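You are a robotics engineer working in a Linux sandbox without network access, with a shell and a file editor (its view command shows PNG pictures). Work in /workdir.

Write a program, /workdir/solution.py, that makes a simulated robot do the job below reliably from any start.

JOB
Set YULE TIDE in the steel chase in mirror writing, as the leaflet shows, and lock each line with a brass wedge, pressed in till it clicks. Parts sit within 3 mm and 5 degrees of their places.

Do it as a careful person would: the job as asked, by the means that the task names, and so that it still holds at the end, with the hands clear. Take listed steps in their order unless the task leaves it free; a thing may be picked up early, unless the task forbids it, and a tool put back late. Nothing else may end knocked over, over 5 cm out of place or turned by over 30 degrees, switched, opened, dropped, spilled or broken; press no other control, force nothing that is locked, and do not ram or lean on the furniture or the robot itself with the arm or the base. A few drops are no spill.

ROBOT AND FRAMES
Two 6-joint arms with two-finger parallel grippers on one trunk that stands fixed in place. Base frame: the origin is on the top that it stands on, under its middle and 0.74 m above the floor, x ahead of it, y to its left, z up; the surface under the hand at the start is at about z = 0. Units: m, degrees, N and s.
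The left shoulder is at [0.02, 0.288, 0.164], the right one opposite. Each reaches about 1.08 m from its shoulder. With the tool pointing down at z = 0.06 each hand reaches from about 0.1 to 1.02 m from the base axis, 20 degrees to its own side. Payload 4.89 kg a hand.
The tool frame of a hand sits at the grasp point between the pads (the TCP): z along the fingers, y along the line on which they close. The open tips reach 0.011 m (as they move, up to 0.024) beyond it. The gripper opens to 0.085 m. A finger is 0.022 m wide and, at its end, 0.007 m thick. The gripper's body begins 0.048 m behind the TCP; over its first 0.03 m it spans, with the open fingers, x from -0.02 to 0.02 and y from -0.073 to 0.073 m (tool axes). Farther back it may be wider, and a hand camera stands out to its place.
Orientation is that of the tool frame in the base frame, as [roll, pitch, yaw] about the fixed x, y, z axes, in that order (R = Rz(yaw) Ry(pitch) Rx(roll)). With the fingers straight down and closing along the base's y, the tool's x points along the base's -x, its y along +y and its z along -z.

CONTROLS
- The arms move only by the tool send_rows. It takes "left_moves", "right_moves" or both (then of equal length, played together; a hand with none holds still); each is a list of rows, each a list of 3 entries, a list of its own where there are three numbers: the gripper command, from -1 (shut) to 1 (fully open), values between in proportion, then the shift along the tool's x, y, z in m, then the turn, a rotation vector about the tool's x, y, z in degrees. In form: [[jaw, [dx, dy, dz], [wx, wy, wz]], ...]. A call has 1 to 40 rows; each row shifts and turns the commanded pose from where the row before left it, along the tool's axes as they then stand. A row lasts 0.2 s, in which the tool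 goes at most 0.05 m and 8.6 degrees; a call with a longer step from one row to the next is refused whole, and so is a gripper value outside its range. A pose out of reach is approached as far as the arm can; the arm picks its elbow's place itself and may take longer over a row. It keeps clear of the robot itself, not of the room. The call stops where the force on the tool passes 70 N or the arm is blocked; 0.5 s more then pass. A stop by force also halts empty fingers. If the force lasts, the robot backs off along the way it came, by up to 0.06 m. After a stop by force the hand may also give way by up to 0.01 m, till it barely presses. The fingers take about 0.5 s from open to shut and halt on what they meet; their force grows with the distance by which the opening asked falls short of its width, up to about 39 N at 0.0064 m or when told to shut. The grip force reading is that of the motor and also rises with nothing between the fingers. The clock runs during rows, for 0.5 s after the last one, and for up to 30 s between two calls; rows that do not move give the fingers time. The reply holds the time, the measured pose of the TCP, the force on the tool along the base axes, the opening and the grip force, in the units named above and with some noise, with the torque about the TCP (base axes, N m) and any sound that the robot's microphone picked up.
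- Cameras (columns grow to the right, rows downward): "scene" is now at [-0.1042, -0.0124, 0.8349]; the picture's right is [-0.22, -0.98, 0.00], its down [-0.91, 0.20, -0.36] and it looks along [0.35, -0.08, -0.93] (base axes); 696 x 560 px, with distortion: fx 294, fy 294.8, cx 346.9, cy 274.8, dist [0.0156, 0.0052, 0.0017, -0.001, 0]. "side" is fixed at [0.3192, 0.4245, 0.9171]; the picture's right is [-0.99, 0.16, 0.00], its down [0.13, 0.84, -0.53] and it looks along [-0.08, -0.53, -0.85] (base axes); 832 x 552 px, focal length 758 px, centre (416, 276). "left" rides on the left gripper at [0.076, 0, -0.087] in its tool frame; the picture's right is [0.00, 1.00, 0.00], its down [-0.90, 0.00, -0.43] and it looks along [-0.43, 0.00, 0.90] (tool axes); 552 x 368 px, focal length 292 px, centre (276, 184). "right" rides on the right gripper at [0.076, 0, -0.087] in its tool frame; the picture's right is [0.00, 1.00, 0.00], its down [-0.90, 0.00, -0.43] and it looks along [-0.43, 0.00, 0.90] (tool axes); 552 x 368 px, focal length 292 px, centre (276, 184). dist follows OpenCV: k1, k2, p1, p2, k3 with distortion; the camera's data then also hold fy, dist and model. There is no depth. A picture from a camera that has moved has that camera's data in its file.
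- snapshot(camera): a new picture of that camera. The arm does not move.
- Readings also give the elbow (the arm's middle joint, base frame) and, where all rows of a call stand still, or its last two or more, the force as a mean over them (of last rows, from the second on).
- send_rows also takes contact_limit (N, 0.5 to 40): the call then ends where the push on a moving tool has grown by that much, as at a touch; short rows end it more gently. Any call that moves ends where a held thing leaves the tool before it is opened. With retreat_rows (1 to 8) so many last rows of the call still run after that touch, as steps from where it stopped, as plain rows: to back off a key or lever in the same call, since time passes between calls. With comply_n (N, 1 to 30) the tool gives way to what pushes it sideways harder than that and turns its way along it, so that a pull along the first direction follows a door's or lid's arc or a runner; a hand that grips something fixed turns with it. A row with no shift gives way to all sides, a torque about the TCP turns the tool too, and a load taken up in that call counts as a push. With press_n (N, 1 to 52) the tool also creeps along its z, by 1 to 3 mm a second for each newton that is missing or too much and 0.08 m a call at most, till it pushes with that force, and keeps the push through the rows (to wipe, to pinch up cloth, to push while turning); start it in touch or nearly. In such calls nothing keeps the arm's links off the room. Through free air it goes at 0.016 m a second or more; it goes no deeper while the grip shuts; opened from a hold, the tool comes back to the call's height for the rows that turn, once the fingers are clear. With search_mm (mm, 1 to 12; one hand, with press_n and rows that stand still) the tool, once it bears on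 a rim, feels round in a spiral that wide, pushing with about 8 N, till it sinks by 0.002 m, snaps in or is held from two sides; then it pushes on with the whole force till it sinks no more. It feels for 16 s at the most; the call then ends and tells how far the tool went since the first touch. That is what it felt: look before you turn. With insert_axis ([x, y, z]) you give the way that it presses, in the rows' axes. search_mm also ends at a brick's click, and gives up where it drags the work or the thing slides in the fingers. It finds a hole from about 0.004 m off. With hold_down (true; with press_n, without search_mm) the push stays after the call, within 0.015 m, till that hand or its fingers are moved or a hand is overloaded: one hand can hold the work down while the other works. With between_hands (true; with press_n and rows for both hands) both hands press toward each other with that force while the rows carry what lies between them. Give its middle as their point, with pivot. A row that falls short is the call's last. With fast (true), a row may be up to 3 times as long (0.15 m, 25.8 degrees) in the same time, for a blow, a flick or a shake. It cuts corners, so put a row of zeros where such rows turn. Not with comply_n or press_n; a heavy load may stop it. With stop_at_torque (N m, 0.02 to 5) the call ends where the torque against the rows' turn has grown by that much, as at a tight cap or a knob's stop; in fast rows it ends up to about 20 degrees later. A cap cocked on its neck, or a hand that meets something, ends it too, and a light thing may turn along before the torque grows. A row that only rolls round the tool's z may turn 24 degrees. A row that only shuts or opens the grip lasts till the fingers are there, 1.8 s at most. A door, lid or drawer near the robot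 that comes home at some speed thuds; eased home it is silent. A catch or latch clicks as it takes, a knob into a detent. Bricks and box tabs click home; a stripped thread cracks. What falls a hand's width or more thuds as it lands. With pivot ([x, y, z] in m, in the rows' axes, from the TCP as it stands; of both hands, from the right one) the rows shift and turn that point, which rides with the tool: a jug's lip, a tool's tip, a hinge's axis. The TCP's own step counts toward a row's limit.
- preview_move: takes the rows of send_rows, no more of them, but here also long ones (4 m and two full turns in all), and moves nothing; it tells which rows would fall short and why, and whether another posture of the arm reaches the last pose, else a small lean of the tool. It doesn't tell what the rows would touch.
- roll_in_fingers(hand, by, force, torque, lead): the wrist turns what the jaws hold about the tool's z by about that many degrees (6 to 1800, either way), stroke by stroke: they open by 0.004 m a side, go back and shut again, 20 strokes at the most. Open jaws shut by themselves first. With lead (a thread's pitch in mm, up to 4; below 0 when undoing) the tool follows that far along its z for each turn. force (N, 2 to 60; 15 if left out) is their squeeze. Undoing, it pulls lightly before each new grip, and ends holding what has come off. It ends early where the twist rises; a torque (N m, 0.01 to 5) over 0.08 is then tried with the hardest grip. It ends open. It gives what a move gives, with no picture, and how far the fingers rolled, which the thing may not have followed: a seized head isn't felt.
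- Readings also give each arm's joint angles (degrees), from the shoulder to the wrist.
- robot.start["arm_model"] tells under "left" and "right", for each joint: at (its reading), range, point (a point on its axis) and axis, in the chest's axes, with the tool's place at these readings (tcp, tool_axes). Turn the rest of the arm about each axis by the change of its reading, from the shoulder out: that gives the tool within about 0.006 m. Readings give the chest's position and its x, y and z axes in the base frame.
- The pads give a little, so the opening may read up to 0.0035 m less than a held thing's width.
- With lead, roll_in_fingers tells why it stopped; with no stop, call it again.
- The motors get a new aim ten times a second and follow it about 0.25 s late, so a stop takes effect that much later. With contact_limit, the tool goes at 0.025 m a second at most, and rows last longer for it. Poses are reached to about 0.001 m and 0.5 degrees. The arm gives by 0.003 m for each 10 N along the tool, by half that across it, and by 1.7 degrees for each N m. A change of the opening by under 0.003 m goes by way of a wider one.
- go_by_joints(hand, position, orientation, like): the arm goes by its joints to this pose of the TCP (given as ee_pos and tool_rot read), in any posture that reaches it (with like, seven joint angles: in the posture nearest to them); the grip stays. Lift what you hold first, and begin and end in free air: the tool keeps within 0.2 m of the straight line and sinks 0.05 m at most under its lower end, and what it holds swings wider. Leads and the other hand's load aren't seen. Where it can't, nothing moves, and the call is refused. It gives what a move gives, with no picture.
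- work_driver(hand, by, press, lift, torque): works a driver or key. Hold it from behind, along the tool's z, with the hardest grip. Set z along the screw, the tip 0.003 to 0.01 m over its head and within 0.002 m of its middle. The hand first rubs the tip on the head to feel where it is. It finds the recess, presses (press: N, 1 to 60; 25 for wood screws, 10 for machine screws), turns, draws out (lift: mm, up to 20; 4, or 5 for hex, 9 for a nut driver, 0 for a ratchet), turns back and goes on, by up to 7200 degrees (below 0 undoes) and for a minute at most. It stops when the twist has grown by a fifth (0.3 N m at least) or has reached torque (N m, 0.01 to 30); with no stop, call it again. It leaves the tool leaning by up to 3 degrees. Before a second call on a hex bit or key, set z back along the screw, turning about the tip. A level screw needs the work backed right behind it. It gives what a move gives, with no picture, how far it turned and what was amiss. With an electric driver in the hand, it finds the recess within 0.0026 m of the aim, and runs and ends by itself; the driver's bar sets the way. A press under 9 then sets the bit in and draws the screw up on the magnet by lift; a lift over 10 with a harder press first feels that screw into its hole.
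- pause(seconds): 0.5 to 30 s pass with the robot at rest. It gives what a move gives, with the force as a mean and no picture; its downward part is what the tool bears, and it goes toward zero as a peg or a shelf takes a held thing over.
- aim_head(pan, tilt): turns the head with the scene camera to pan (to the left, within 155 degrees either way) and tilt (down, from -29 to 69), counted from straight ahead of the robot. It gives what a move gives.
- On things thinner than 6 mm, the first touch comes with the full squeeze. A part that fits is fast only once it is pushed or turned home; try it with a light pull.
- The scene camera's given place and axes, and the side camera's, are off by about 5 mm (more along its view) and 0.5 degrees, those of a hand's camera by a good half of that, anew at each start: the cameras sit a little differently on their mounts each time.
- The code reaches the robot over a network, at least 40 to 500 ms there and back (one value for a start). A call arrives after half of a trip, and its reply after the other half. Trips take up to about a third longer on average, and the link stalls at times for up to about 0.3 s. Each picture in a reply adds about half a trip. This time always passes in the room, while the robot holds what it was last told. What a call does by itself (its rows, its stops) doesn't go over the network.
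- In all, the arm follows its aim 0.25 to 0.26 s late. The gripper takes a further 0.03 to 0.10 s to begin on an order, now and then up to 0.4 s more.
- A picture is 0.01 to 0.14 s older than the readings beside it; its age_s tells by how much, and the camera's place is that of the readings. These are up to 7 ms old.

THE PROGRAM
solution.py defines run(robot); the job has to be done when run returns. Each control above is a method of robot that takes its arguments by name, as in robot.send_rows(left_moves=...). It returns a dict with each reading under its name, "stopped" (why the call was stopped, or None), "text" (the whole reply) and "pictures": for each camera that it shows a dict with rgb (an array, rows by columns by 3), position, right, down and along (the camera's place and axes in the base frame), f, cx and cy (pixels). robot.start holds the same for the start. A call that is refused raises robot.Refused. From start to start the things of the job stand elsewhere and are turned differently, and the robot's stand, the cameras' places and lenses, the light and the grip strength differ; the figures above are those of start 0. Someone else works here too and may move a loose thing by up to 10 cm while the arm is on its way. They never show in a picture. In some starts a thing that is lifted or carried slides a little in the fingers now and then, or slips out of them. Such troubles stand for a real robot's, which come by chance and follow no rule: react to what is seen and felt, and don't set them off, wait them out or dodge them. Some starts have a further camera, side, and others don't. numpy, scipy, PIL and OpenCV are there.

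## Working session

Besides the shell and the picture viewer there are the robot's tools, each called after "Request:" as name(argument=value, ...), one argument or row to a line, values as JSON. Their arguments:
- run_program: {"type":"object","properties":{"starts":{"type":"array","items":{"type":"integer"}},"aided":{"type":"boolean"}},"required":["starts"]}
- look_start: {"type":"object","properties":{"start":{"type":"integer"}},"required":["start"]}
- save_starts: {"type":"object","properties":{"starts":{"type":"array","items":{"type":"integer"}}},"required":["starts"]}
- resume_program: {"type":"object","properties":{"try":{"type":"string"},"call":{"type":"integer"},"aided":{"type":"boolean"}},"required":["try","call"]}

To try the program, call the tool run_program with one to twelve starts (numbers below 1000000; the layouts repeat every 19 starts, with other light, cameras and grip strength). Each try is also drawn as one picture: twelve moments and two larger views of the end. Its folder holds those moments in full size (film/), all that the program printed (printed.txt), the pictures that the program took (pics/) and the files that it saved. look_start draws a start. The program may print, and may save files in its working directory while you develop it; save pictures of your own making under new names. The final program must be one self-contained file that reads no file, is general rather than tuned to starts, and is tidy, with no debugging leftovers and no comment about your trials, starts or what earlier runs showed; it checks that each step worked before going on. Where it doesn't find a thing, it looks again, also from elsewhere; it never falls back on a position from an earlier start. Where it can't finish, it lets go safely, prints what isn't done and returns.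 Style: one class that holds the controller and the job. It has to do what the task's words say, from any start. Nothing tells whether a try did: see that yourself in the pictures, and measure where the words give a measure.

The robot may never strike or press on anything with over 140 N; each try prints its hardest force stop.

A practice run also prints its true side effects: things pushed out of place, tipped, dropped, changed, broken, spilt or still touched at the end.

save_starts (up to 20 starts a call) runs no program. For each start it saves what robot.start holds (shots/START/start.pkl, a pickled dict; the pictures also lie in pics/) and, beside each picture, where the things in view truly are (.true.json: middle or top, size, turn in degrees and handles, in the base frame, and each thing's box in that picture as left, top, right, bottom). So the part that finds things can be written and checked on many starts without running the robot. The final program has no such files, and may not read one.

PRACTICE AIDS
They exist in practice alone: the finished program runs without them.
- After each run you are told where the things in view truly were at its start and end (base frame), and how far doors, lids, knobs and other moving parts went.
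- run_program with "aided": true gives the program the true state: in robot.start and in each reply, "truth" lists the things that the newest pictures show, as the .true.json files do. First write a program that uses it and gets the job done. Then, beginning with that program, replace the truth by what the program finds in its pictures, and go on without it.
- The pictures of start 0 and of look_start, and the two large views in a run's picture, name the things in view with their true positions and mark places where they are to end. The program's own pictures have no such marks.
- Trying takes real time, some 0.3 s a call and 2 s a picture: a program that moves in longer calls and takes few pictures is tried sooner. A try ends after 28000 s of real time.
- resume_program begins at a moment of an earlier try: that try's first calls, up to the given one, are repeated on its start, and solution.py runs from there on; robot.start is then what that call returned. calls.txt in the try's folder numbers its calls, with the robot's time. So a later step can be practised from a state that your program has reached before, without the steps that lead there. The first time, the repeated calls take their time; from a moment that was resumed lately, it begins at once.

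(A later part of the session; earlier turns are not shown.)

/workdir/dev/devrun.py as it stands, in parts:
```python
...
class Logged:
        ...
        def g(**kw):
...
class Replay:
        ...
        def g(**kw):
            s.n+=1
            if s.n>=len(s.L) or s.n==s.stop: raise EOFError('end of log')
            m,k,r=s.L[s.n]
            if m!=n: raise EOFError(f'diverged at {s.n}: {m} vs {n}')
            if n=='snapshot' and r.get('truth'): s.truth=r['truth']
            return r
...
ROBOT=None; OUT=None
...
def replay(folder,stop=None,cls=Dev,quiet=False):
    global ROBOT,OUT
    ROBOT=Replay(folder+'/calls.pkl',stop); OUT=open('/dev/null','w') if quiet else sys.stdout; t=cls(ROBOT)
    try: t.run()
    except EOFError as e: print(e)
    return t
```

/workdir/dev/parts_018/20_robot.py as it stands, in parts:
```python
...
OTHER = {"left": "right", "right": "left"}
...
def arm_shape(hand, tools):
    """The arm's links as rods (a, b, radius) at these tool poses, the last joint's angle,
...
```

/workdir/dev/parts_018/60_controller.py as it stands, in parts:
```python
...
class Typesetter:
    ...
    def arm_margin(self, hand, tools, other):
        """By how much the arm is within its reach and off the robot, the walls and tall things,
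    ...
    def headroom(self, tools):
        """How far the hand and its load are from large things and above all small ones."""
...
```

Request:
run_program(
  starts=[100,101,102,103,104,105,106,107,108,109,110,111],
)

```text
start 100: the program ran to its end; ended at 1038 s after 678 calls; force stops 0; side effects: none; picture: runs/019_start100/film.png
truly, at the start (base frame, m): letter y block middle [0.182, 0.126, 0.012], turned 82.0 degrees; letter u block middle [0.225, -0.187, 0.021], turned 73.0 degrees; letter l block middle [0.183, 0.177, 0.012], turned -61.0 degrees; letter e block middle [0.273, -0.271, 0.012], turned -116.0 degrees; letter t block middle [0.303, -0.066, 0.021], turned -99.0 degrees; letter i block middle [0.439, 0.063, 0.021], turned 17.0 degrees; letter d block middle [0.435, 0.146, 0.021], turned -98.0 degrees; letter e block middle [0.246, 0.374, 0.012], turned 54.0 degrees; brass wedge middle [0.496, -0.019, 0.019], turned -149.0 degrees; brass wedge middle [0.179, 0.004, 0.01], turned 104.0 degrees; type leaflet middle [0.625, 0.055, 0.133], turned -90.0 degrees; letter v block middle [0.45, -0.175, 0.021], turned -85.0 degrees; letter f block middle [0.37, -0.095, 0.021], turned -87.0 degrees; red t-shirt middle [0.45, 0.479, 0.039]; type project board middle [0.365, 0.055, 0.005], turned -90.0 degrees; white shirt tray middle [0.455, 0.475, 0.025], turned -90.0 degrees
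truly, at the end (base frame, m): letter y block middle [0.354, 0.005, 0.024], turned -90.0 degrees; letter u block middle [0.354, 0.037, 0.024], turned -90.0 degrees; letter l block middle [0.354, 0.064, 0.024], turned -90.0 degrees; letter e block middle [0.354, 0.09, 0.024], turned -90.0 degrees; letter t block middle [0.286, 0.009, 0.024], turned -90.0 degrees; letter i block middle [0.286, 0.03, 0.024], turned -90.0 degrees; letter d block middle [0.286, 0.054, 0.024], turned -90.0 degrees; letter e block middle [0.286, 0.085, 0.024], turned -90.0 degrees; brass wedge middle [0.286, 0.107, 0.022], turned 90.0 degrees; brass wedge middle [0.354, 0.112, 0.022], turned 90.0 degrees; red t-shirt middle [0.45, 0.479, 0.039]; blue t-shirt middle [0.459, -0.36, 0.038]; grey shirt tray middle [0.455, -0.365, 0.025], turned -90.0 degrees; white shirt tray middle [0.455, 0.475, 0.025], turned -90.0 degrees; letter v block middle [0.45, -0.175, 0.021], turned -85.0 degrees; letter f block middle [0.37, -0.095, 0.021], turned -87.0 degrees
Both lines are set and locked.

start 101: the program ran to its end; ended at 893 s after 609 calls; force stops 0; side effects: none; picture: runs/019_start101/film.png
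truly, at the start (base frame, m): letter y block middle [0.503, 0.332, 0.021], turned -175.0 degrees; letter u block middle [0.126, -0.081, 0.012], turned -29.0 degrees; letter l block middle [0.182, 0.132, 0.012], turned -20.0 degrees; letter e block middle [0.488, 0.058, 0.021], turned -153.0 degrees; letter t block middle [0.126, -0.153, 0.012], turned -101.0 degrees; letter i block middle [0.216, 0.032, 0.021], turned -175.0 degrees; letter d block middle [0.455, 0.213, 0.021], turned -82.0 degrees; letter e block middle [0.462, 0.269, 0.021], turned -2.0 degrees; brass wedge middle [0.427, 0.064, 0.019], turned 102.0 degrees; brass wedge middle [0.335, -0.171, 0.019], turned -73.0 degrees; type leaflet middle [0.625, 0.055, 0.133], turned -90.0 degrees; letter v block middle [0.45, -0.175, 0.021], turned -85.0 degrees; letter f block middle [0.37, -0.095, 0.021], turned -87.0 degrees; red t-shirt middle [0.45, 0.479, 0.039]; type project board middle [0.365, 0.055, 0.005], turned -90.0 degrees; white shirt tray middle [0.455, 0.475, 0.025], turned -90.0 degrees
truly, at the end (base frame, m): letter y block middle [0.354, 0.005, 0.024], turned -90.0 degrees; letter u block middle [0.354, 0.037, 0.024], turned -90.0 degrees; letter l block middle [0.354, 0.064, 0.024], turned -90.0 degrees; letter e block middle [0.286, 0.085, 0.024], turned -90.0 degrees; letter t block middle [0.286, 0.009, 0.024], turned -90.0 degrees; letter i block middle [0.286, 0.031, 0.024], turned -90.0 degrees; letter d block middle [0.286, 0.054, 0.024], turned -90.0 degrees; letter e block middle [0.354, 0.09, 0.024], turned -90.0 degrees; brass wedge middle [0.354, 0.113, 0.022], turned -90.0 degrees; brass wedge middle [0.286, 0.108, 0.022], turned -90.0 degrees; red t-shirt middle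 [0.45, 0.479, 0.039]; blue t-shirt middle [0.459, -0.36, 0.038]; grey shirt tray middle [0.455, -0.365, 0.025], turned -90.0 degrees; white shirt tray middle [0.455, 0.475, 0.025], turned -90.0 degrees; letter v block middle [0.45, -0.175, 0.021], turned -85.0 degrees; letter f block middle [0.37, -0.095, 0.021], turned -87.0 degrees
Both lines are set and locked.

start 102: the program ran to its end; ended at 1473 s after 904 calls; force stops 0; side effects: none; picture: runs/019_start102/film.png
truly, at the start (base frame, m): letter y block middle [0.268, 0.208, 0.021], turned 87.0 degrees; letter u block middle [0.275, -0.369, 0.012], turned 157.0 degrees; letter l block middle [0.203, 0.029, 0.018], turned -48.0 degrees; letter e block middle [0.496, 0.025, 0.021], turned -170.0 degrees; letter t block middle [0.189, 0.162, 0.015], turned 138.0 degrees; letter i block middle [0.332, 0.214, 0.021], turned 95.0 degrees; letter d block middle [0.424, 0.184, 0.021], turned 2.0 degrees; letter e block middle [0.188, 0.262, 0.014], turned -143.0 degrees; brass wedge middle [0.352, -0.258, 0.019], turned 55.0 degrees; brass wedge middle [0.184, -0.1, 0.01], turned 164.0 degrees; red t-shirt middle [0.45, 0.429, 0.039]; type leaflet middle [0.633, -0.007, 0.133], turned -90.0 degrees; white shirt tray middle [0.455, 0.425, 0.025], turned -90.0 degrees; letter v block middle [0.45, -0.225, 0.021], turned -85.0 degrees; letter f block middle [0.37, -0.145, 0.021], turned -87.0 degrees; type project board middle [0.365, 0.005, 0.005], turned -90.0 degrees
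truly, at the end (base frame, m): letter y block middle [0.354, -0.045, 0.024], turned -90.0 degrees; letter u block middle [0.354, -0.013, 0.024], turned -90.0 degrees; letter l block middle [0.354, 0.014, 0.024], turned -90.0 degrees; letter e block middle [0.354, 0.04, 0.024], turned -90.0 degrees; letter t block middle [0.286, -0.041, 0.024], turned -90.0 degrees; letter i block middle [0.286, -0.02, 0.024], turned -90.0 degrees; letter d block middle [0.286, 0.004, 0.024], turned -90.0 degrees; letter e block middle [0.286, 0.035, 0.024], turned -90.0 degrees; brass wedge middle [0.286, 0.057, 0.022], turned 90.0 degrees; brass wedge middle [0.354, 0.062, 0.022], turned -90.0 degrees; red t-shirt middle [0.45, 0.429, 0.039]; blue t-shirt middle [0.459, -0.41, 0.038]; white shirt tray middle [0.455, 0.425, 0.025], turned -90.0 degrees; grey shirt tray middle [0.455, -0.415, 0.025], turned -90.0 degrees; letter v block middle [0.45, -0.225, 0.021], turned -85.0 degrees; letter f block middle [0.37, -0.145, 0.021], turned -87.0 degrees
Setback: the fingers missed the E.
Both lines are set and locked.

start 103: the program ran to its end; ended at 1231 s after 828 calls; force stops 0; side effects: none; picture: runs/019_start103/film.png
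truly, at the start (base frame, m): letter y block middle [0.434, -0.05, 0.021], turned -83.0 degrees; letter u block middle [0.24, -0.314, 0.021], turned -159.0 degrees; letter l block middle [0.197, -0.167, 0.012], turned -166.0 degrees; letter e block middle [0.428, -0.225, 0.021], turned 173.0 degrees; letter t block middle [0.207, 0.053, 0.018], turned -98.0 degrees; letter i block middle [0.468, 0.143, 0.021], turned 159.0 degrees; letter d block middle [0.203, 0.151, 0.018], turned -30.0 degrees; letter e block middle [0.392, 0.146, 0.021], turned 79.0 degrees; brass wedge middle [0.444, -0.13, 0.019], turned -26.0 degrees; brass wedge middle [0.217, -0.409, 0.008], turned 83.0 degrees; red t-shirt middle [0.45, 0.329, 0.039]; blue t-shirt middle [0.459, -0.51, 0.038]; letter v block middle [0.45, -0.325, 0.021], turned -85.0 degrees; white shirt tray middle [0.455, 0.325, 0.025], turned -90.0 degrees; grey shirt tray middle [0.455, -0.515, 0.025], turned -90.0 degrees; type leaflet middle [0.625, -0.095, 0.133], turned -90.0 degrees
truly, at the end (base frame, m): letter y block middle [0.354, -0.145, 0.024], turned -90.0 degrees; letter u block middle [0.354, -0.113, 0.024], turned -90.0 degrees; letter l block middle [0.354, -0.086, 0.024], turned -90.0 degrees; letter e block middle [0.354, -0.06, 0.024], turned -90.0 degrees; letter t block middle [0.286, -0.141, 0.024], turned -90.0 degrees; letter i block middle [0.286, -0.12, 0.024], turned -90.0 degrees; letter d block middle [0.286, -0.095, 0.024], turned -90.0 degrees; letter e block middle [0.286, -0.065, 0.024], turned -90.0 degrees; brass wedge middle [0.286, -0.043, 0.022], turned -90.0 degrees; brass wedge middle [0.354, -0.038, 0.022], turned 89.0 degrees; red t-shirt middle [0.45, 0.329, 0.039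]; blue t-shirt middle [0.459, -0.51, 0.038]; white shirt tray middle [0.455, 0.325, 0.025], turned -90.0 degrees; grey shirt tray middle [0.455, -0.515, 0.025], turned -90.0 degrees; letter v block middle [0.45, -0.325, 0.021], turned -85.0 degrees; letter f block middle [0.37, -0.245, 0.021], turned -87.0 degrees
Setback: the fingers met something at the E.
Both lines are set and locked.

start 104: the program ran to its end; ended at 1342 s after 760 calls; force stops 0; side effects: none; picture: runs/019_start104/film.png
truly, at the start (base frame, m): letter y block middle [0.434, -0.028, 0.021], turned 16.0 degrees; letter u block middle [0.41, -0.14, 0.021], turned -134.0 degrees; letter l block middle [0.153, -0.017, 0.018], turned -111.0 degrees; letter e block middle [0.415, -0.195, 0.021], turned -95.0 degrees; letter t block middle [0.142, -0.174, 0.012], turned -21.0 degrees; letter i block middle [0.151, 0.213, 0.012], turned 13.0 degrees; letter d block middle [0.432, 0.12, 0.021], turned 85.0 degrees; letter e block middle [0.167, 0.122, 0.021], turned -167.0 degrees; brass wedge middle [0.159, -0.268, 0.017], turned -60.0 degrees; brass wedge middle [0.309, -0.352, 0.008], turned 90.0 degrees; type leaflet middle [0.578, -0.033, 0.133], turned -90.0 degrees; blue t-shirt middle [0.409, -0.46, 0.038]; letter v block middle [0.4, -0.275, 0.021], turned -85.0 degrees; grey shirt tray middle [0.405, -0.466, 0.025], turned -90.0 degrees; letter f block middle [0.32, -0.195, 0.021], turned -87.0 degrees; type project board middle [0.315, -0.045, 0.005], turned -90.0 degrees
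truly, at the end (base frame, m): letter y block middle [0.303, -0.095, 0.024], turned -90.0 degrees; letter u block middle [0.304, -0.063, 0.024], turned -90.0 degrees; letter l block middle [0.304, -0.036, 0.024], turned -90.0 degrees; letter e block middle [0.235, -0.015, 0.024], turned -90.0 degrees; letter t block middle [0.236, -0.091, 0.024], turned -90.0 degrees; letter i block middle [0.236, -0.07, 0.024], turned -90.0 degrees; letter d block middle [0.236, -0.046, 0.024], turned -90.0 degrees; letter e block middle [0.304, -0.009, 0.024], turned -90.0 degrees; brass wedge middle [0.236, 0.007, 0.022], turned -90.0 degrees; brass wedge middle [0.304, 0.012, 0.022], turned 90.0 degrees; red t-shirt middle [0.4, 0.379, 0.039]; blue t-shirt middle [0.409, -0.46, 0.038]; grey shirt tray middle [0.405, -0.466, 0.025], turned -90.0 degrees; white shirt tray middle [0.405, 0.375, 0.025], turned -90.0 degrees; letter v block middle [0.4, -0.275, 0.021], turned -85.0 degrees; letter f block middle [0.32, -0.195, 0.021], turned -87.0 degrees
Both lines are set and locked.

start 105: the program ran to its end; ended at 1026 s after 770 calls; force stops 0; side effects: none; picture: runs/019_start105/film.png
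truly, at the start (base frame, m): letter y block middle [0.202, 0.142, 0.017], turned -34.0 degrees; letter u block middle [0.237, -0.254, 0.021], turned 111.0 degrees; letter l block middle [0.453, 0.15, 0.021], turned 19.0 degrees; letter e block middle [0.314, -0.2, 0.021], turned 163.0 degrees; letter t block middle [0.184, -0.019, 0.012], turned 50.0 degrees; letter i block middle [0.445, 0.254, 0.021], turned 156.0 degrees; letter d block middle [0.334, 0.256, 0.021], turned 177.0 degrees; letter e block middle [0.365, 0.193, 0.021], turned 92.0 degrees; brass wedge middle [0.488, -0.015, 0.019], turned -160.0 degrees; brass wedge middle [0.16, -0.304, 0.01], turned 89.0 degrees; type leaflet middle [0.625, 0.005, 0.133], turned -90.0 degrees; red t-shirt middle [0.45, 0.429, 0.039]; white shirt tray middle [0.455, 0.425, 0.025], turned -90.0 degrees; letter v block middle [0.45, -0.225, 0.021], turned -85.0 degrees; letter f block middle [0.37, -0.145, 0.021], turned -87.0 degrees; type project board middle [0.365, 0.005, 0.005], turned -90.0 degrees
truly, at the end (base frame, m): letter y block middle [0.354, -0.045, 0.024], turned -90.0 degrees; letter u block middle [0.354, -0.013, 0.024], turned -90.0 degrees; letter l block middle [0.354, 0.014, 0.024], turned -90.0 degrees; letter e block middle [0.286, 0.035, 0.024], turned -90.0 degrees; letter t block middle [0.286, -0.041, 0.024], turned -90.0 degrees; letter i block middle [0.286, -0.019, 0.024], turned -90.0 degrees; letter d block middle [0.286, 0.004, 0.024], turned -90.0 degrees; letter e block middle [0.354, 0.04, 0.024], turned -90.0 degrees; brass wedge middle [0.286, 0.058, 0.022], turned -90.0 degrees; brass wedge middle [0.354, 0.063, 0.022], turned -89.0 degrees; red t-shirt middle [0.45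, 0.429, 0.039]; blue t-shirt middle [0.459, -0.41, 0.038]; white shirt tray middle [0.455, 0.425, 0.025], turned -90.0 degrees; grey shirt tray middle [0.455, -0.415, 0.025], turned -90.0 degrees; letter v block middle [0.45, -0.225, 0.021], turned -85.0 degrees; letter f block middle [0.37, -0.145, 0.021], turned -87.0 degrees
Both lines are set and locked.

start 106: the program ran to its end; ended at 1354 s after 929 calls; force stops 0; side effects: none; picture: runs/019_start106/film.png
truly, at the start (base frame, m): letter y block middle [0.394, 0.053, 0.021], turned 22.0 degrees; letter u block middle [0.197, -0.36, 0.017], turned -141.0 degrees; letter l block middle [0.373, 0.2, 0.021], turned 162.0 degrees; letter e block middle [0.135, -0.136, 0.012], turned -114.0 degrees; letter t block middle [0.421, -0.041, 0.021], turned 148.0 degrees; letter i block middle [0.453, 0.23, 0.021], turned 34.0 degrees; letter d block middle [0.32, 0.078, 0.021], turned -108.0 degrees; letter e block middle [0.238, 0.246, 0.021], turned 120.0 degrees; brass wedge middle [0.249, -0.206, 0.019], turned 21.0 degrees; brass wedge middle [0.129, -0.263, 0.01], turned -137.0 degrees; red t-shirt middle [0.4, 0.379, 0.039]; type leaflet middle [0.575, -0.045, 0.133], turned -90.0 degrees; letter v block middle [0.4, -0.275, 0.021], turned -85.0 degrees; white shirt tray middle [0.405, 0.375, 0.025], turned -90.0 degrees; letter f block middle [0.32, -0.195, 0.021], turned -87.0 degrees; blue t-shirt middle [0.409, -0.46, 0.038]
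truly, at the end (base frame, m): letter y block middle [0.304, -0.095, 0.024], turned -90.0 degrees; letter u block middle [0.304, -0.063, 0.024], turned -90.0 degrees; letter l block middle [0.304, -0.036, 0.024], turned -90.0 degrees; letter e block middle [0.236, -0.015, 0.024], turned -90.0 degrees; letter t block middle [0.236, -0.091, 0.024], turned -90.0 degrees; letter i block middle [0.236, -0.07, 0.024], turned -90.0 degrees; letter d block middle [0.236, -0.046, 0.024], turned -90.0 degrees; letter e block middle [0.304, -0.01, 0.024], turned -90.0 degrees; brass wedge middle [0.236, 0.007, 0.022], turned 90.0 degrees; brass wedge middle [0.304, 0.012, 0.022], turned -90.0 degrees; blue t-shirt middle [0.409, -0.46, 0.038]; red t-shirt middle [0.4, 0.379, 0.039]; grey shirt tray middle [0.405, -0.465, 0.025], turned -90.0 degrees; white shirt tray middle [0.405, 0.375, 0.025], turned -90.0 degrees; letter v block middle [0.4, -0.275, 0.021], turned -85.0 degrees; letter f block middle [0.32, -0.195, 0.021], turned -87.0 degrees
Setback: the Y slipped out of the fingers.
Setback: the Y is not in its place.
Setback: the wedge slipped out of the fingers.
Both lines are set and locked.

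start 107: the program ran to its end; ended at 1246 s after 768 calls; force stops 0; side effects: none; picture: runs/019_start107/film.png
truly, at the start (base frame, m): letter y block middle [0.437, 0.086, 0.021], turned 77.0 degrees; letter u block middle [0.306, -0.268, 0.021], turned 118.0 degrees; letter l block middle [0.178, 0.276, 0.021], turned -37.0 degrees; letter e block middle [0.372, -0.281, 0.021], turned -92.0 degrees; letter t block middle [0.112, -0.085, 0.012], turned -69.0 degrees; letter i block middle [0.14, 0.049, 0.012], turned -43.0 degrees; letter d block middle [0.451, 0.282, 0.021], turned -139.0 degrees; letter e block middle [0.375, 0.279, 0.021], turned -168.0 degrees; brass wedge middle [0.33, 0.129, 0.019], turned 116.0 degrees; brass wedge middle [0.432, -0.076, 0.019], turned -94.0 degrees; type leaflet middle [0.575, 0.005, 0.133], turned -90.0 degrees; red t-shirt middle [0.4, 0.429, 0.039]; white shirt tray middle [0.405, 0.425, 0.025], turned -90.0 degrees; letter f block middle [0.32, -0.145, 0.021], turned -87.0 degrees; type project board middle [0.315, 0.005, 0.005], turned -90.0 degrees; letter v block middle [0.4, -0.225, 0.021], turned -85.0 degrees
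truly, at the end (base frame, m): letter y block middle [0.304, -0.045, 0.024], turned -90.0 degrees; letter u block middle [0.304, -0.013, 0.024], turned -90.0 degrees; letter l block middle [0.304, 0.014, 0.024], turned -90.0 degrees; letter e block middle [0.303, 0.04, 0.024], turned -90.0 degrees; letter t block middle [0.236, -0.041, 0.024], turned -90.0 degrees; letter i block middle [0.236, -0.02, 0.024], turned -90.0 degrees; letter d block middle [0.236, 0.004, 0.024], turned -90.0 degrees; letter e block middle [0.235, 0.035, 0.024], turned -90.0 degrees; brass wedge middle [0.303, 0.063, 0.022], turned 90.0 degrees; brass wedge middle [0.235, 0.057, 0.022], turned 90.0 degrees; red t-shirt middle [0.4, 0.429, 0.039]; blue t-shirt middle [0.409, -0.41, 0.038]; white shirt tray middle [0.405, 0.425, 0.025], turned -90.0 degrees; grey shirt tray middle [0.405, -0.415, 0.025], turned -90.0 degrees; letter v block middle [0.4, -0.225, 0.021], turned -85.0 degrees; letter f block middle [0.32, -0.145, 0.021], turned -87.0 degrees
Setback: the fingers missed the wedge.
Setback: the fingers missed the wedge.
Both lines are set and locked.

start 108: the program ran to its end; ended at 1163 s after 784 calls; force stops 0; side effects: none; picture: runs/019_start108/film.png
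truly, at the start (base frame, m): letter y block middle [0.276, 0.237, 0.012], turned 98.0 degrees; letter u block middle [0.463, -0.274, 0.021], turned 88.0 degrees; letter l block middle [0.429, -0.105, 0.021], turned 32.0 degrees; letter e block middle [0.445, -0.185, 0.021], turned 45.0 degrees; letter t block middle [0.207, -0.226, 0.018], turned 172.0 degrees; letter i block middle [0.483, 0.108, 0.021], turned 74.0 degrees; letter d block middle [0.179, -0.007, 0.012], turned -14.0 degrees; letter e block middle [0.456, -0.01, 0.021], turned 173.0 degrees; brass wedge middle [0.195, -0.161, 0.008], turned -173.0 degrees; brass wedge middle [0.282, -0.222, 0.019], turned -85.0 degrees; type leaflet middle [0.625, -0.095, 0.133], turned -90.0 degrees; blue t-shirt middle [0.459, -0.509, 0.038]; grey shirt tray middle [0.455, -0.515, 0.025], turned -90.0 degrees; letter v block middle [0.45, -0.325, 0.021], turned -85.0 degrees; red t-shirt middle [0.45, 0.329, 0.039]; white shirt tray middle [0.455, 0.325, 0.025], turned -90.0 degrees
truly, at the end (base frame, m): letter y block middle [0.354, -0.145, 0.024], turned -90.0 degrees; letter u block middle [0.354, -0.113, 0.024], turned -90.0 degrees; letter l block middle [0.354, -0.086, 0.024], turned -90.0 degrees; letter e block middle [0.354, -0.06, 0.024], turned -90.0 degrees; letter t block middle [0.286, -0.141, 0.024], turned -90.0 degrees; letter i block middle [0.286, -0.119, 0.024], turned -90.0 degrees; letter d block middle [0.286, -0.096, 0.024], turned -90.0 degrees; letter e block middle [0.286, -0.065, 0.024], turned -90.0 degrees; brass wedge middle [0.354, -0.037, 0.022], turned 90.0 degrees; brass wedge middle [0.286, -0.042, 0.022], turned -90.0 degrees; red t-shirt middle [0.45, 0.329, 0.039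]; blue t-shirt middle [0.459, -0.509, 0.038]; white shirt tray middle [0.455, 0.325, 0.025], turned -90.0 degrees; grey shirt tray middle [0.455, -0.515, 0.025], turned -90.0 degrees; letter v block middle [0.45, -0.325, 0.021], turned -85.0 degrees; letter f block middle [0.37, -0.245, 0.021], turned -87.0 degrees
Both lines are set and locked.

start 109: the program ran to its end; ended at 1035 s after 779 calls; force stops 0; side effects: none; picture: runs/019_start109/film.png
truly, at the start (base frame, m): letter y block middle [0.349, 0.172, 0.021], turned 20.0 degrees; letter u block middle [0.152, -0.204, 0.012], turned -132.0 degrees; letter l block middle [0.41, 0.145, 0.021], turned -126.0 degrees; letter e block middle [0.467, -0.088, 0.021], turned 108.0 degrees; letter t block middle [0.479, 0.094, 0.021], turned 110.0 degrees; letter i block middle [0.343, 0.291, 0.021], turned 171.0 degrees; letter d block middle [0.274, 0.267, 0.021], turned 179.0 degrees; letter e block middle [0.22, 0.148, 0.021], turned 99.0 degrees; brass wedge middle [0.247, -0.233, 0.019], turned -53.0 degrees; brass wedge middle [0.223, -0.14, 0.019], turned -19.0 degrees; type leaflet middle [0.625, 0.005, 0.133], turned -90.0 degrees; red t-shirt middle [0.45, 0.429, 0.039]; letter v block middle [0.45, -0.225, 0.021], turned -85.0 degrees; white shirt tray middle [0.455, 0.425, 0.025], turned -90.0 degrees; letter f block middle [0.37, -0.145, 0.021], turned -87.0 degrees; blue t-shirt middle [0.459, -0.41, 0.038]
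truly, at the end (base frame, m): letter y block middle [0.354, -0.045, 0.024], turned -90.0 degrees; letter u block middle [0.354, -0.013, 0.024], turned -90.0 degrees; letter l block middle [0.354, 0.014, 0.024], turned -90.0 degrees; letter e block middle [0.286, 0.036, 0.024], turned -90.0 degrees; letter t block middle [0.286, -0.041, 0.024], turned -90.0 degrees; letter i block middle [0.286, -0.02, 0.024], turned -90.0 degrees; letter d block middle [0.286, 0.004, 0.024], turned -90.0 degrees; letter e block middle [0.354, 0.04, 0.024], turned -90.0 degrees; brass wedge middle [0.286, 0.057, 0.022], turned -90.0 degrees; brass wedge middle [0.354, 0.063, 0.022], turned 90.0 degrees; red t-shirt middle [0.45, 0.429, 0.039]; blue t-shirt middle [0.459, -0.41, 0.038]; white shirt tray middle [0.455, 0.425, 0.025], turned -90.0 degrees; grey shirt tray middle [0.455, -0.415, 0.025], turned -90.0 degrees; letter v block middle [0.45, -0.225, 0.021], turned -85.0 degrees; letter f block middle [0.37, -0.145, 0.021], turned -87.0 degrees
Setback: the fingers missed the Y.
Setback: the fingers met something at the E.
Both lines are set and locked.

start 110: the program ran to its end; ended at 1112 s after 616 calls; force stops 0; side effects: none; picture: runs/019_start110/film.png
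truly, at the start (base frame, m): letter y block middle [0.24, 0.277, 0.021], turned -171.0 degrees; letter u block middle [0.437, -0.06, 0.021], turned -92.0 degrees; letter l block middle [0.489, 0.281, 0.021], turned 71.0 degrees; letter e block middle [0.355, -0.212, 0.021], turned 135.0 degrees; letter t block middle [0.276, -0.231, 0.021], turned 2.0 degrees; letter i block middle [0.369, 0.228, 0.021], turned -62.0 degrees; letter d block middle [0.202, 0.002, 0.017], turned 179.0 degrees; letter e block middle [0.24, 0.219, 0.021], turned 73.0 degrees; brass wedge middle [0.247, -0.288, 0.019], turned 91.0 degrees; brass wedge middle [0.431, 0.004, 0.019], turned 144.0 degrees; red t-shirt middle [0.45, 0.429, 0.039]; white shirt tray middle [0.455, 0.425, 0.025], turned -90.0 degrees; letter v block middle [0.45, -0.225, 0.021], turned -85.0 degrees; type leaflet middle [0.625, 0.005, 0.133], turned -90.0 degrees; blue t-shirt middle [0.459, -0.41, 0.038]; grey shirt tray middle [0.455, -0.415, 0.025], turned -90.0 degrees
truly, at the end (base frame, m): letter y block middle [0.355, -0.045, 0.024], turned -90.0 degrees; letter u block middle [0.355, -0.013, 0.024], turned -90.0 degrees; letter l block middle [0.355, 0.014, 0.024], turned -90.0 degrees; letter e block middle [0.354, 0.04, 0.024], turned -90.0 degrees; letter t block middle [0.286, -0.041, 0.024], turned -90.0 degrees; letter i block middle [0.287, -0.02, 0.024], turned 90.0 degrees; letter d block middle [0.287, 0.004, 0.024], turned -90.0 degrees; letter e block middle [0.287, 0.035, 0.024], turned -90.0 degrees; brass wedge middle [0.354, 0.063, 0.022], turned -90.0 degrees; brass wedge middle [0.286, 0.057, 0.022], turned -90.0 degrees; red t-shirt middle [0.45, 0.429, 0.039]; blue t-shirt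 middle [0.459, -0.41, 0.038]; white shirt tray middle [0.455, 0.425, 0.025], turned -90.0 degrees; letter v block middle [0.45, -0.225, 0.021], turned -85.0 degrees; grey shirt tray middle [0.455, -0.415, 0.025], turned -90.0 degrees; letter f block middle [0.37, -0.145, 0.021], turned -87.0 degrees
Both lines are set and locked.

start 111: the program ran to its end; ended at 1361 s after 767 calls; force stops 0; side effects: none; picture: runs/019_start111/film.png
truly, at the start (base frame, m): letter y block middle [0.335, 0.251, 0.021], turned -114.0 degrees; letter u block middle [0.289, -0.274, 0.021], turned -95.0 degrees; letter l block middle [0.166, 0.258, 0.021], turned -174.0 degrees; letter e block middle [0.277, -0.206, 0.021], turned 95.0 degrees; letter t block middle [0.088, 0.017, 0.012], turned -29.0 degrees; letter i block middle [0.414, 0.057, 0.021], turned 73.0 degrees; letter d block middle [0.232, 0.317, 0.017], turned 49.0 degrees; letter e block middle [0.136, 0.117, 0.012], turned -9.0 degrees; brass wedge middle [0.142, -0.076, 0.01], turned 17.0 degrees; brass wedge middle [0.146, -0.136, 0.008], turned 3.0 degrees; type leaflet middle [0.58, -0.019, 0.133], turned -90.0 degrees; red t-shirt middle [0.4, 0.429, 0.039]; type project board middle [0.315, 0.005, 0.005], turned -90.0 degrees; white shirt tray middle [0.405, 0.425, 0.025], turned -90.0 degrees; steel type chase middle [0.27, 0.005, 0.016], turned -90.0 degrees; letter f block middle [0.32, -0.145, 0.021], turned -87.0 degrees
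truly, at the end (base frame, m): letter y block middle [0.303, -0.044, 0.024], turned -90.0 degrees; letter u block middle [0.303, -0.013, 0.024], turned -90.0 degrees; letter l block middle [0.303, 0.015, 0.024], turned -90.0 degrees; letter e block middle [0.303, 0.04, 0.024], turned -90.0 degrees; letter t block middle [0.235, -0.041, 0.024], turned -90.0 degrees; letter i block middle [0.235, -0.019, 0.024], turned -90.0 degrees; letter d block middle [0.235, 0.005, 0.024], turned -90.0 degrees; letter e block middle [0.235, 0.036, 0.024], turned -90.0 degrees; brass wedge middle [0.303, 0.063, 0.022], turned 90.0 degrees; brass wedge middle [0.235, 0.058, 0.022], turned 90.0 degrees; red t-shirt middle [0.4, 0.429, 0.039]; blue t-shirt middle [0.409, -0.41, 0.038]; grey shirt tray middle [0.405, -0.415, 0.025], turned -90.0 degrees; white shirt tray middle [0.405, 0.425, 0.025], turned -90.0 degrees; letter v block middle [0.4, -0.225, 0.021], turned -85.0 degrees; letter f block middle [0.32, -0.145, 0.021], turned -87.0 degrees
Both lines are set and locked.
```

```bash
cd /workdir; ls runs/019_start106 runs/019_start106/film; head -5 runs/019_start106/calls.txt; grep -ci "thud" runs/019_*/calls.txt; ls runs/019_start106/pics | head
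```

```text
runs/019_start106:
calls.txt
film
film.png
pics
printed.txt
solution.py

runs/019_start106/film:
00_0s.png
01_35s.png
02_95s.png
03_137s.png
04_214s.png
05_303s.png
06_484s.png
07_664s.png
08_820s.png
09_960s.png
10_1189s.png
11_1354s.png
1 1.1 s send_rows
2 1.9 s send_rows
3 2.2 s preview_move
4 4.0 s send_rows
5 4.1 s preview_move
runs/019_start100/calls.txt:0
runs/019_start101/calls.txt:0
runs/019_start102/calls.txt:0
runs/019_start103/calls.txt:0
runs/019_start104/calls.txt:0
runs/019_start105/calls.txt:0
runs/019_start106/calls.txt:0
runs/019_start107/calls.txt:0
runs/019_start108/calls.txt:0
runs/019_start109/calls.txt:0
runs/019_start110/calls.txt:0
runs/019_start111/calls.txt:0
000_left.json
000_left.png
000_right.json
000_right.png
000_scene.json
000_scene.png
000_side.json
000_side.png
011_right.json
011_right.png
```

View /workdir/runs/019_start106/film.png

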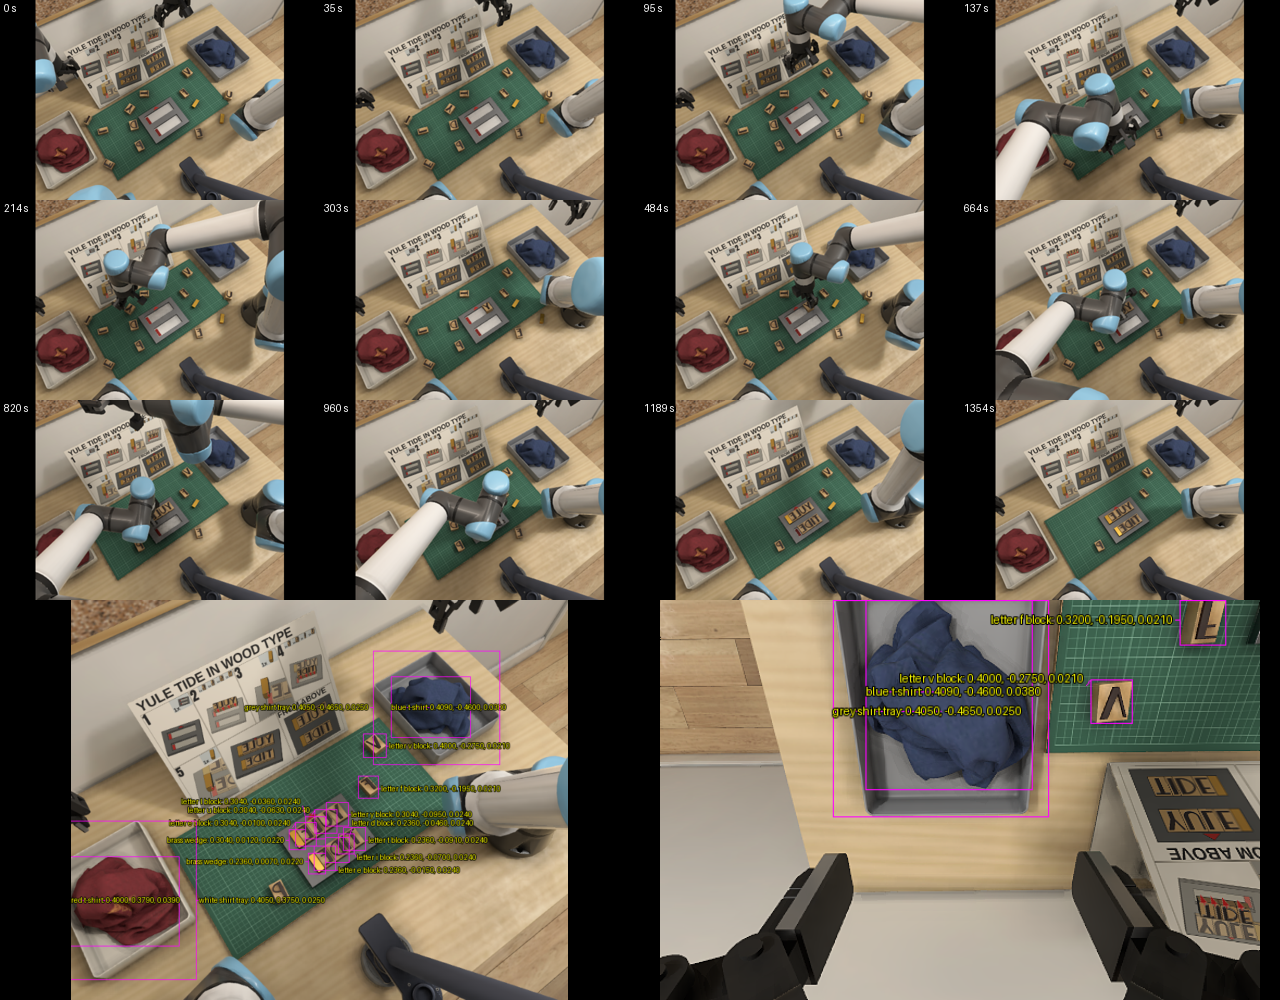

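```bash
cd /workdir/dev; grep -n "way I\|LAID I\|INSERT\|SETBACK" ../runs/018_start37/trace.txt | head -90; cat t27.py
```

```text
7:[153] INSERT Y right clock 227
20:[224] INSERT U right clock 335
53:[378] INSERT L left clock 595
62:[423] INSERT E right clock 652
70:[466] INSERT wedge right clock 707
84:[551] INSERT T left clock 840
91:[583]   way I right c1.4 SET lean0 ax1 sp14
92:[584]   way I right c1.6 SET lean0 ax1 sp14
93:[584]   way I right c1.7 SET lean0 ax1 sp14
94:[584]   way I right c1.7 SET lean0 ax1 sp14
95:[584]   way I right c2.4 SET lean0 ax1 sp8
96:[585]   way I right c2.6 SET lean0 ax1 sp8
97:[585]   way I right c2.7 SET lean0 ax1 sp8
98:[585]   way I right c2.7 SET lean0 ax1 sp8
99:[585]   way I right^ c4.4 SET lean0 ax1 sp14
100:[588]   way I right^ c4.5 SET lean0 ax1 sp14
101:[591]   way I right^ c4.6 SET lean0 ax1 sp14
102:[594]   way I right^ c4.7 SET lean0 ax1 sp14
103:[597]   way I right^ c5.4 SET lean0 ax1 sp8
104:[600]   way I right^ c5.5 SET lean0 ax1 sp8
105:[603]   way I right^ c5.6 SET lean0 ax1 sp8
106:[606]   way I right^ c5.7 SET lean0 ax1 sp8
107:[609]   way I left c11.5 shift lean20 ax1 sp14
109:[629] LAID I [0.252 0.138 0.02 ] t0 lean20
111:[638]   way I right^ c4.5 SET lean0 ax1 sp14
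112:[640]   way I right^ c4.6 SET lean0 ax1 sp14
113:[643]   way I right^ c4.7 SET lean0 ax1 sp14
114:[646]   way I right^ c4.8 SET lean0 ax1 sp14
115:[649]   way I right^ c5.5 SET lean0 ax1 sp8
116:[652]   way I right^ c5.6 SET lean0 ax1 sp8
117:[655]   way I right^ c5.7 SET lean0 ax1 sp8
118:[658]   way I right^ c5.8 SET lean0 ax1 sp8
119:[661]   way I left c11.5 shift lean20 ax1 sp14
121:[680] LAID I [0.252 0.138 0.02 ] t0 lean20
123:[689]   way I right^ c4.5 SET lean0 ax1 sp14
124:[691]   way I right^ c4.6 SET lean0 ax1 sp14
125:[694]   way I right^ c4.7 SET lean0 ax1 sp14
126:[697]   way I right^ c4.7 SET lean0 ax1 sp14
127:[700]   way I right^ c5.5 SET lean0 ax1 sp8
128:[703]   way I right^ c5.6 SET lean0 ax1 sp8
129:[706]   way I right^ c5.7 SET lean0 ax1 sp8
130:[709]   way I right^ c5.7 SET lean0 ax1 sp8
131:[712]   way I left c11.6 shift lean30 ax0 sp14
133:[734] LAID I [0.27  0.138 0.02 ] t0 lean30
135:[743]   way I right^ c4.5 SET lean0 ax1 sp14
136:[745]   way I right^ c4.6 SET lean0 ax1 sp14
137:[748]   way I right^ c4.7 SET lean0 ax1 sp14
138:[751]   way I right^ c4.7 SET lean0 ax1 sp14
139:[754]   way I right^ c5.5 SET lean0 ax1 sp8
140:[757]   way I right^ c5.6 SET lean0 ax1 sp8
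141:[760]   way I right^ c5.7 SET lean0 ax1 sp8
142:[763]   way I right^ c5.7 SET lean0 ax1 sp8
143:[766]   way I left c11.5 shift lean30 ax0 sp14
145:[786] LAID I [0.288 0.138 0.02 ] t0 lean30
147:[795]   way I left c1.9 SET lean0 ax1 sp14
149:[805] INSERT I left clock 1163
158:[848] INSERT D left clock 1222
166:[891] INSERT E left clock 1281
174:[942] INSERT wedge left clock 1350
from lib import *
from devrun import read_log
L=read_log(sys.argv[1]+'/calls.pkl')
for n in range(int(sys.argv[2]),int(sys.argv[3])+1):
    m,k,r=L[n]
    if m in('send_rows','pause'):
        h='left' if 'left_moves' in k else 'right' if 'right_moves' in k else h
        print(n,m,len(k.get(h+'_moves',[])),{a:b for a,b in k.items() if 'moves' not in a},h,r[h+'_ee_pos'],r[h+'_tool_rot'],'w',r[h+'_gripper_width'],r[h+'_wrist_force'],(r[h+'_joint angles'],r[h+'_elbow']) if len(sys.argv)>4 else '',str(r['stopped'] or '')[:60])
    elif m=='snapshot': print(n,m)
```

```bash
cd /workdir/dev; cat > t47.py <<'EOF'
import devrun
from devrun import *
class D(Dev):
    def is_clear(s,poses):
        ok=super().is_clear(poses)
        if devrun.ROBOT.n>=LO:
            m=s.arm_margin(s.hand,poses,s.aims[OTHER[s.hand]]); g=s.headroom(poses); r=arm_shape(s.hand,poses)[1]
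            i=m.argmin()
            print('   ',devrun.ROBOT.n,s.hand,ok,len(poses),'m0 %.3f mend %.3f min %.3f at'%(m[0],m[-1],m.min()),poses[i,:3,3].round(2),'roll %.0f'%r[i],'gap %.3f'%g.min(),'rolljump %.0f'%np.abs(np.diff(r)).max(),'other',s.aims[OTHER[s.hand]][:3,3].round(2),'goal',poses[-1,:3,3].round(2),'r %.0f->%.0f'%(r[0],r[-1]))
        return ok
LO=int(sys.argv[2])
devrun.replay(sys.argv[1],int(sys.argv[3]),D)
EOF
time python t47.py ../runs/018_start37 583 589 > ../tmp/o.txt 2>&1; grep -n "way I" ../tmp/o.txt | head -12; awk '/way I/{c++} c==1' ../tmp/o.txt | cut -c1-200 | head -30
```

```text
88:[583]   way I right c1.4 SET lean0 ax1 sp14
149:[584]   way I right c1.6 SET lean0 ax1 sp14
160:[584]   way I right c1.7 SET lean0 ax1 sp14
171:[584]   way I right c1.7 SET lean0 ax1 sp14
182:[584]   way I right c2.4 SET lean0 ax1 sp8
193:[585]   way I right c2.6 SET lean0 ax1 sp8
204:[585]   way I right c2.7 SET lean0 ax1 sp8
215:[585]   way I right c2.7 SET lean0 ax1 sp8
226:[585]   way I right^ c4.4 SET lean0 ax1 sp14
344:[588]   way I right^ c4.5 SET lean0 ax1 sp14
[583]   way I right c1.4 SET lean0 ax1 sp14
    583 left False 14 m0 0.030 mend 0.013 min -0.028 at [0.31 0.14 0.16] roll 31 gap 0.041 rolljump 5 other [ 0.42 -0.45  0.31] goal [0.42 0.33 0.31] r 49->-7
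    583 left False 53 m0 0.030 mend 0.013 min -0.028 at [0.31 0.15 0.17] roll 147 gap 0.041 rolljump 354 other [ 0.42 -0.45  0.31] goal [0.42 0.33 0.31] r 49->-7
    583 left False 21 m0 0.030 mend 0.013 min -0.065 at [0.28 0.09 0.31] roll 44 gap 0.041 rolljump 6 other [ 0.42 -0.45  0.31] goal [0.42 0.33 0.31] r 49->-7
    583 left False 62 m0 0.030 mend 0.013 min -0.065 at [0.28 0.09 0.31] roll 84 gap 0.041 rolljump 354 other [ 0.42 -0.45  0.31] goal [0.42 0.33 0.31] r 49->-7
    583 left False 23 m0 0.030 mend 0.013 min -0.067 at [0.28 0.09 0.35] roll 44 gap 0.041 rolljump 6 other [ 0.42 -0.45  0.31] goal [0.42 0.33 0.31] r 49->-7
    583 left False 64 m0 0.030 mend 0.013 min -0.067 at [0.28 0.09 0.35] roll 78 gap 0.041 rolljump 354 other [ 0.42 -0.45  0.31] goal [0.42 0.33 0.31] r 49->-7
    583 left False 22 m0 0.030 mend 0.013 min -0.061 at [0.26 0.06 0.31] roll 49 gap 0.041 rolljump 6 other [ 0.42 -0.45  0.31] goal [0.42 0.33 0.31] r 49->-7
    583 left False 60 m0 0.030 mend 0.013 min -0.061 at [0.26 0.06 0.31] roll 49 gap 0.041 rolljump 8 other [ 0.42 -0.45  0.31] goal [0.42 0.33 0.31] r 49->-7
    583 left False 24 m0 0.030 mend 0.013 min -0.064 at [0.26 0.06 0.35] roll 49 gap 0.041 rolljump 6 other [ 0.42 -0.45  0.31] goal [0.42 0.33 0.31] r 49->-7
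    583 left False 62 m0 0.030 mend 0.013 min -0.064 at [0.26 0.06 0.35] roll 49 gap 0.041 rolljump 8 other [ 0.42 -0.45  0.31] goal [0.42 0.33 0.31] r 49->-7
    583 left False 13 m0 0.030 mend 0.033 min -0.026 at [0.31 0.14 0.17] roll 31 gap 0.041 rolljump 5 other [ 0.42 -0.45  0.31] goal [0.42 0.3  0.31] r 49->-2
    583 left False 53 m0 0.030 mend 0.033 min -0.026 at [0.32 0.14 0.17] roll 155 gap 0.041 rolljump 354 other [ 0.42 -0.45  0.31] goal [0.42 0.3  0.31] r 49->-2
    583 left False 20 m0 0.030 mend 0.033 min -0.064 at [0.28 0.09 0.31] roll 44 gap 0.041 rolljump 6 other [ 0.42 -0.45  0.31] goal [0.42 0.3  0.31] r 49->-2
    583 left False 62 m0 0.030 mend 0.033 min -0.064 at [0.28 0.09 0.31] roll 79 gap 0.041 rolljump 354 other [ 0.42 -0.45  0.31] goal [0.42 0.3  0.31] r 49->-2
    583 left False 22 m0 0.030 mend 0.033 min -0.066 at [0.28 0.09 0.35] roll 44 gap 0.041 rolljump 6 other [ 0.42 -0.45  0.31] goal [0.42 0.3  0.31] r 49->-2
    583 left False 64 m0 0.030 mend 0.033 min -0.066 at [0.27 0.08 0.35] roll 73 gap 0.041 rolljump 354 other [ 0.42 -0.45  0.31] goal [0.42 0.3  0.31] r 49->-2
    583 left False 21 m0 0.030 mend 0.033 min -0.061 at [0.26 0.06 0.31] roll 49 gap 0.041 rolljump 6 other [ 0.42 -0.45  0.31] goal [0.42 0.3  0.31] r 49->-2
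    583 left False 60 m0 0.030 mend 0.033 min -0.061 at [0.26 0.06 0.31] roll 49 gap 0.041 rolljump 8 other [ 0.42 -0.45  0.31] goal [0.42 0.3  0.31] r 49->-2
    583 left False 23 m0 0.030 mend 0.033 min -0.064 at [0.26 0.06 0.35] roll 49 gap 0.041 rolljump 6 other [ 0.42 -0.45  0.31] goal [0.42 0.3  0.31] r 49->-2
    583 left False 62 m0 0.030 mend 0.033 min -0.064 at [0.26 0.06 0.35] roll 49 gap 0.041 rolljump 8 other [ 0.42 -0.45  0.31] goal [0.42 0.3  0.31] r 49->-2
    583 left False 13 m0 0.030 mend 0.036 min -0.023 at [0.31 0.13 0.17] roll 32 gap 0.041 rolljump 4 other [ 0.42 -0.45  0.31] goal [0.42 0.27 0.31] r 49->3
    583 left False 53 m0 0.030 mend 0.036 min -0.024 at [0.33 0.15 0.19] roll 180 gap 0.041 rolljump 354 other [ 0.42 -0.45  0.31] goal [0.42 0.27 0.31] r 49->3
    583 left False 19 m0 0.030 mend 0.036 min -0.062 at [0.28 0.09 0.31] roll 44 gap 0.041 rolljump 6 other [ 0.42 -0.45  0.31] goal [0.42 0.27 0.31] r 49->3
    583 left False 62 m0 0.030 mend 0.036 min -0.062 at [0.27 0.08 0.31] roll 73 gap 0.041 rolljump 354 other [ 0.42 -0.45  0.31] goal [0.42 0.27 0.31] r 49->3
    583 left False 21 m0 0.030 mend 0.036 min -0.064 at [0.28 0.09 0.35] roll 44 gap 0.041 rolljump 6 other [ 0.42 -0.45  0.31] goal [0.42 0.27 0.31] r 49->3
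    583 left False 64 m0 0.030 mend 0.036 min -0.065 at [0.27 0.07 0.35] roll 67 gap 0.041 rolljump 354 other [ 0.42 -0.45  0.31] goal [0.42 0.27 0.31] r 49->3
    583 left False 21 m0 0.030 mend 0.036 min -0.061 at [0.26 0.06 0.31] roll 49 gap 0.041 rolljump 5 other [ 0.42 -0.45  0.31] goal [0.42 0.27 0.31] r 49->3
    583 left False 60 m0 0.030 mend 0.036 min -0.061 at [0.26 0.06 0.31] roll 49 gap 0.041 rolljump 8 other [ 0.42 -0.45  0.31] goal [0.42 0.27 0.31] r 49->3
    583 left False 23 m0 0.030 mend 0.036 min -0.064 at [0.26 0.06 0.35] roll 49 gap 0.041 rolljump 5 other [ 0.42 -0.45  0.31] goal [0.42 0.27 0.31] r 49->3
real	1m10.530s
user	1m8.509s
sys	0m1.904s
```

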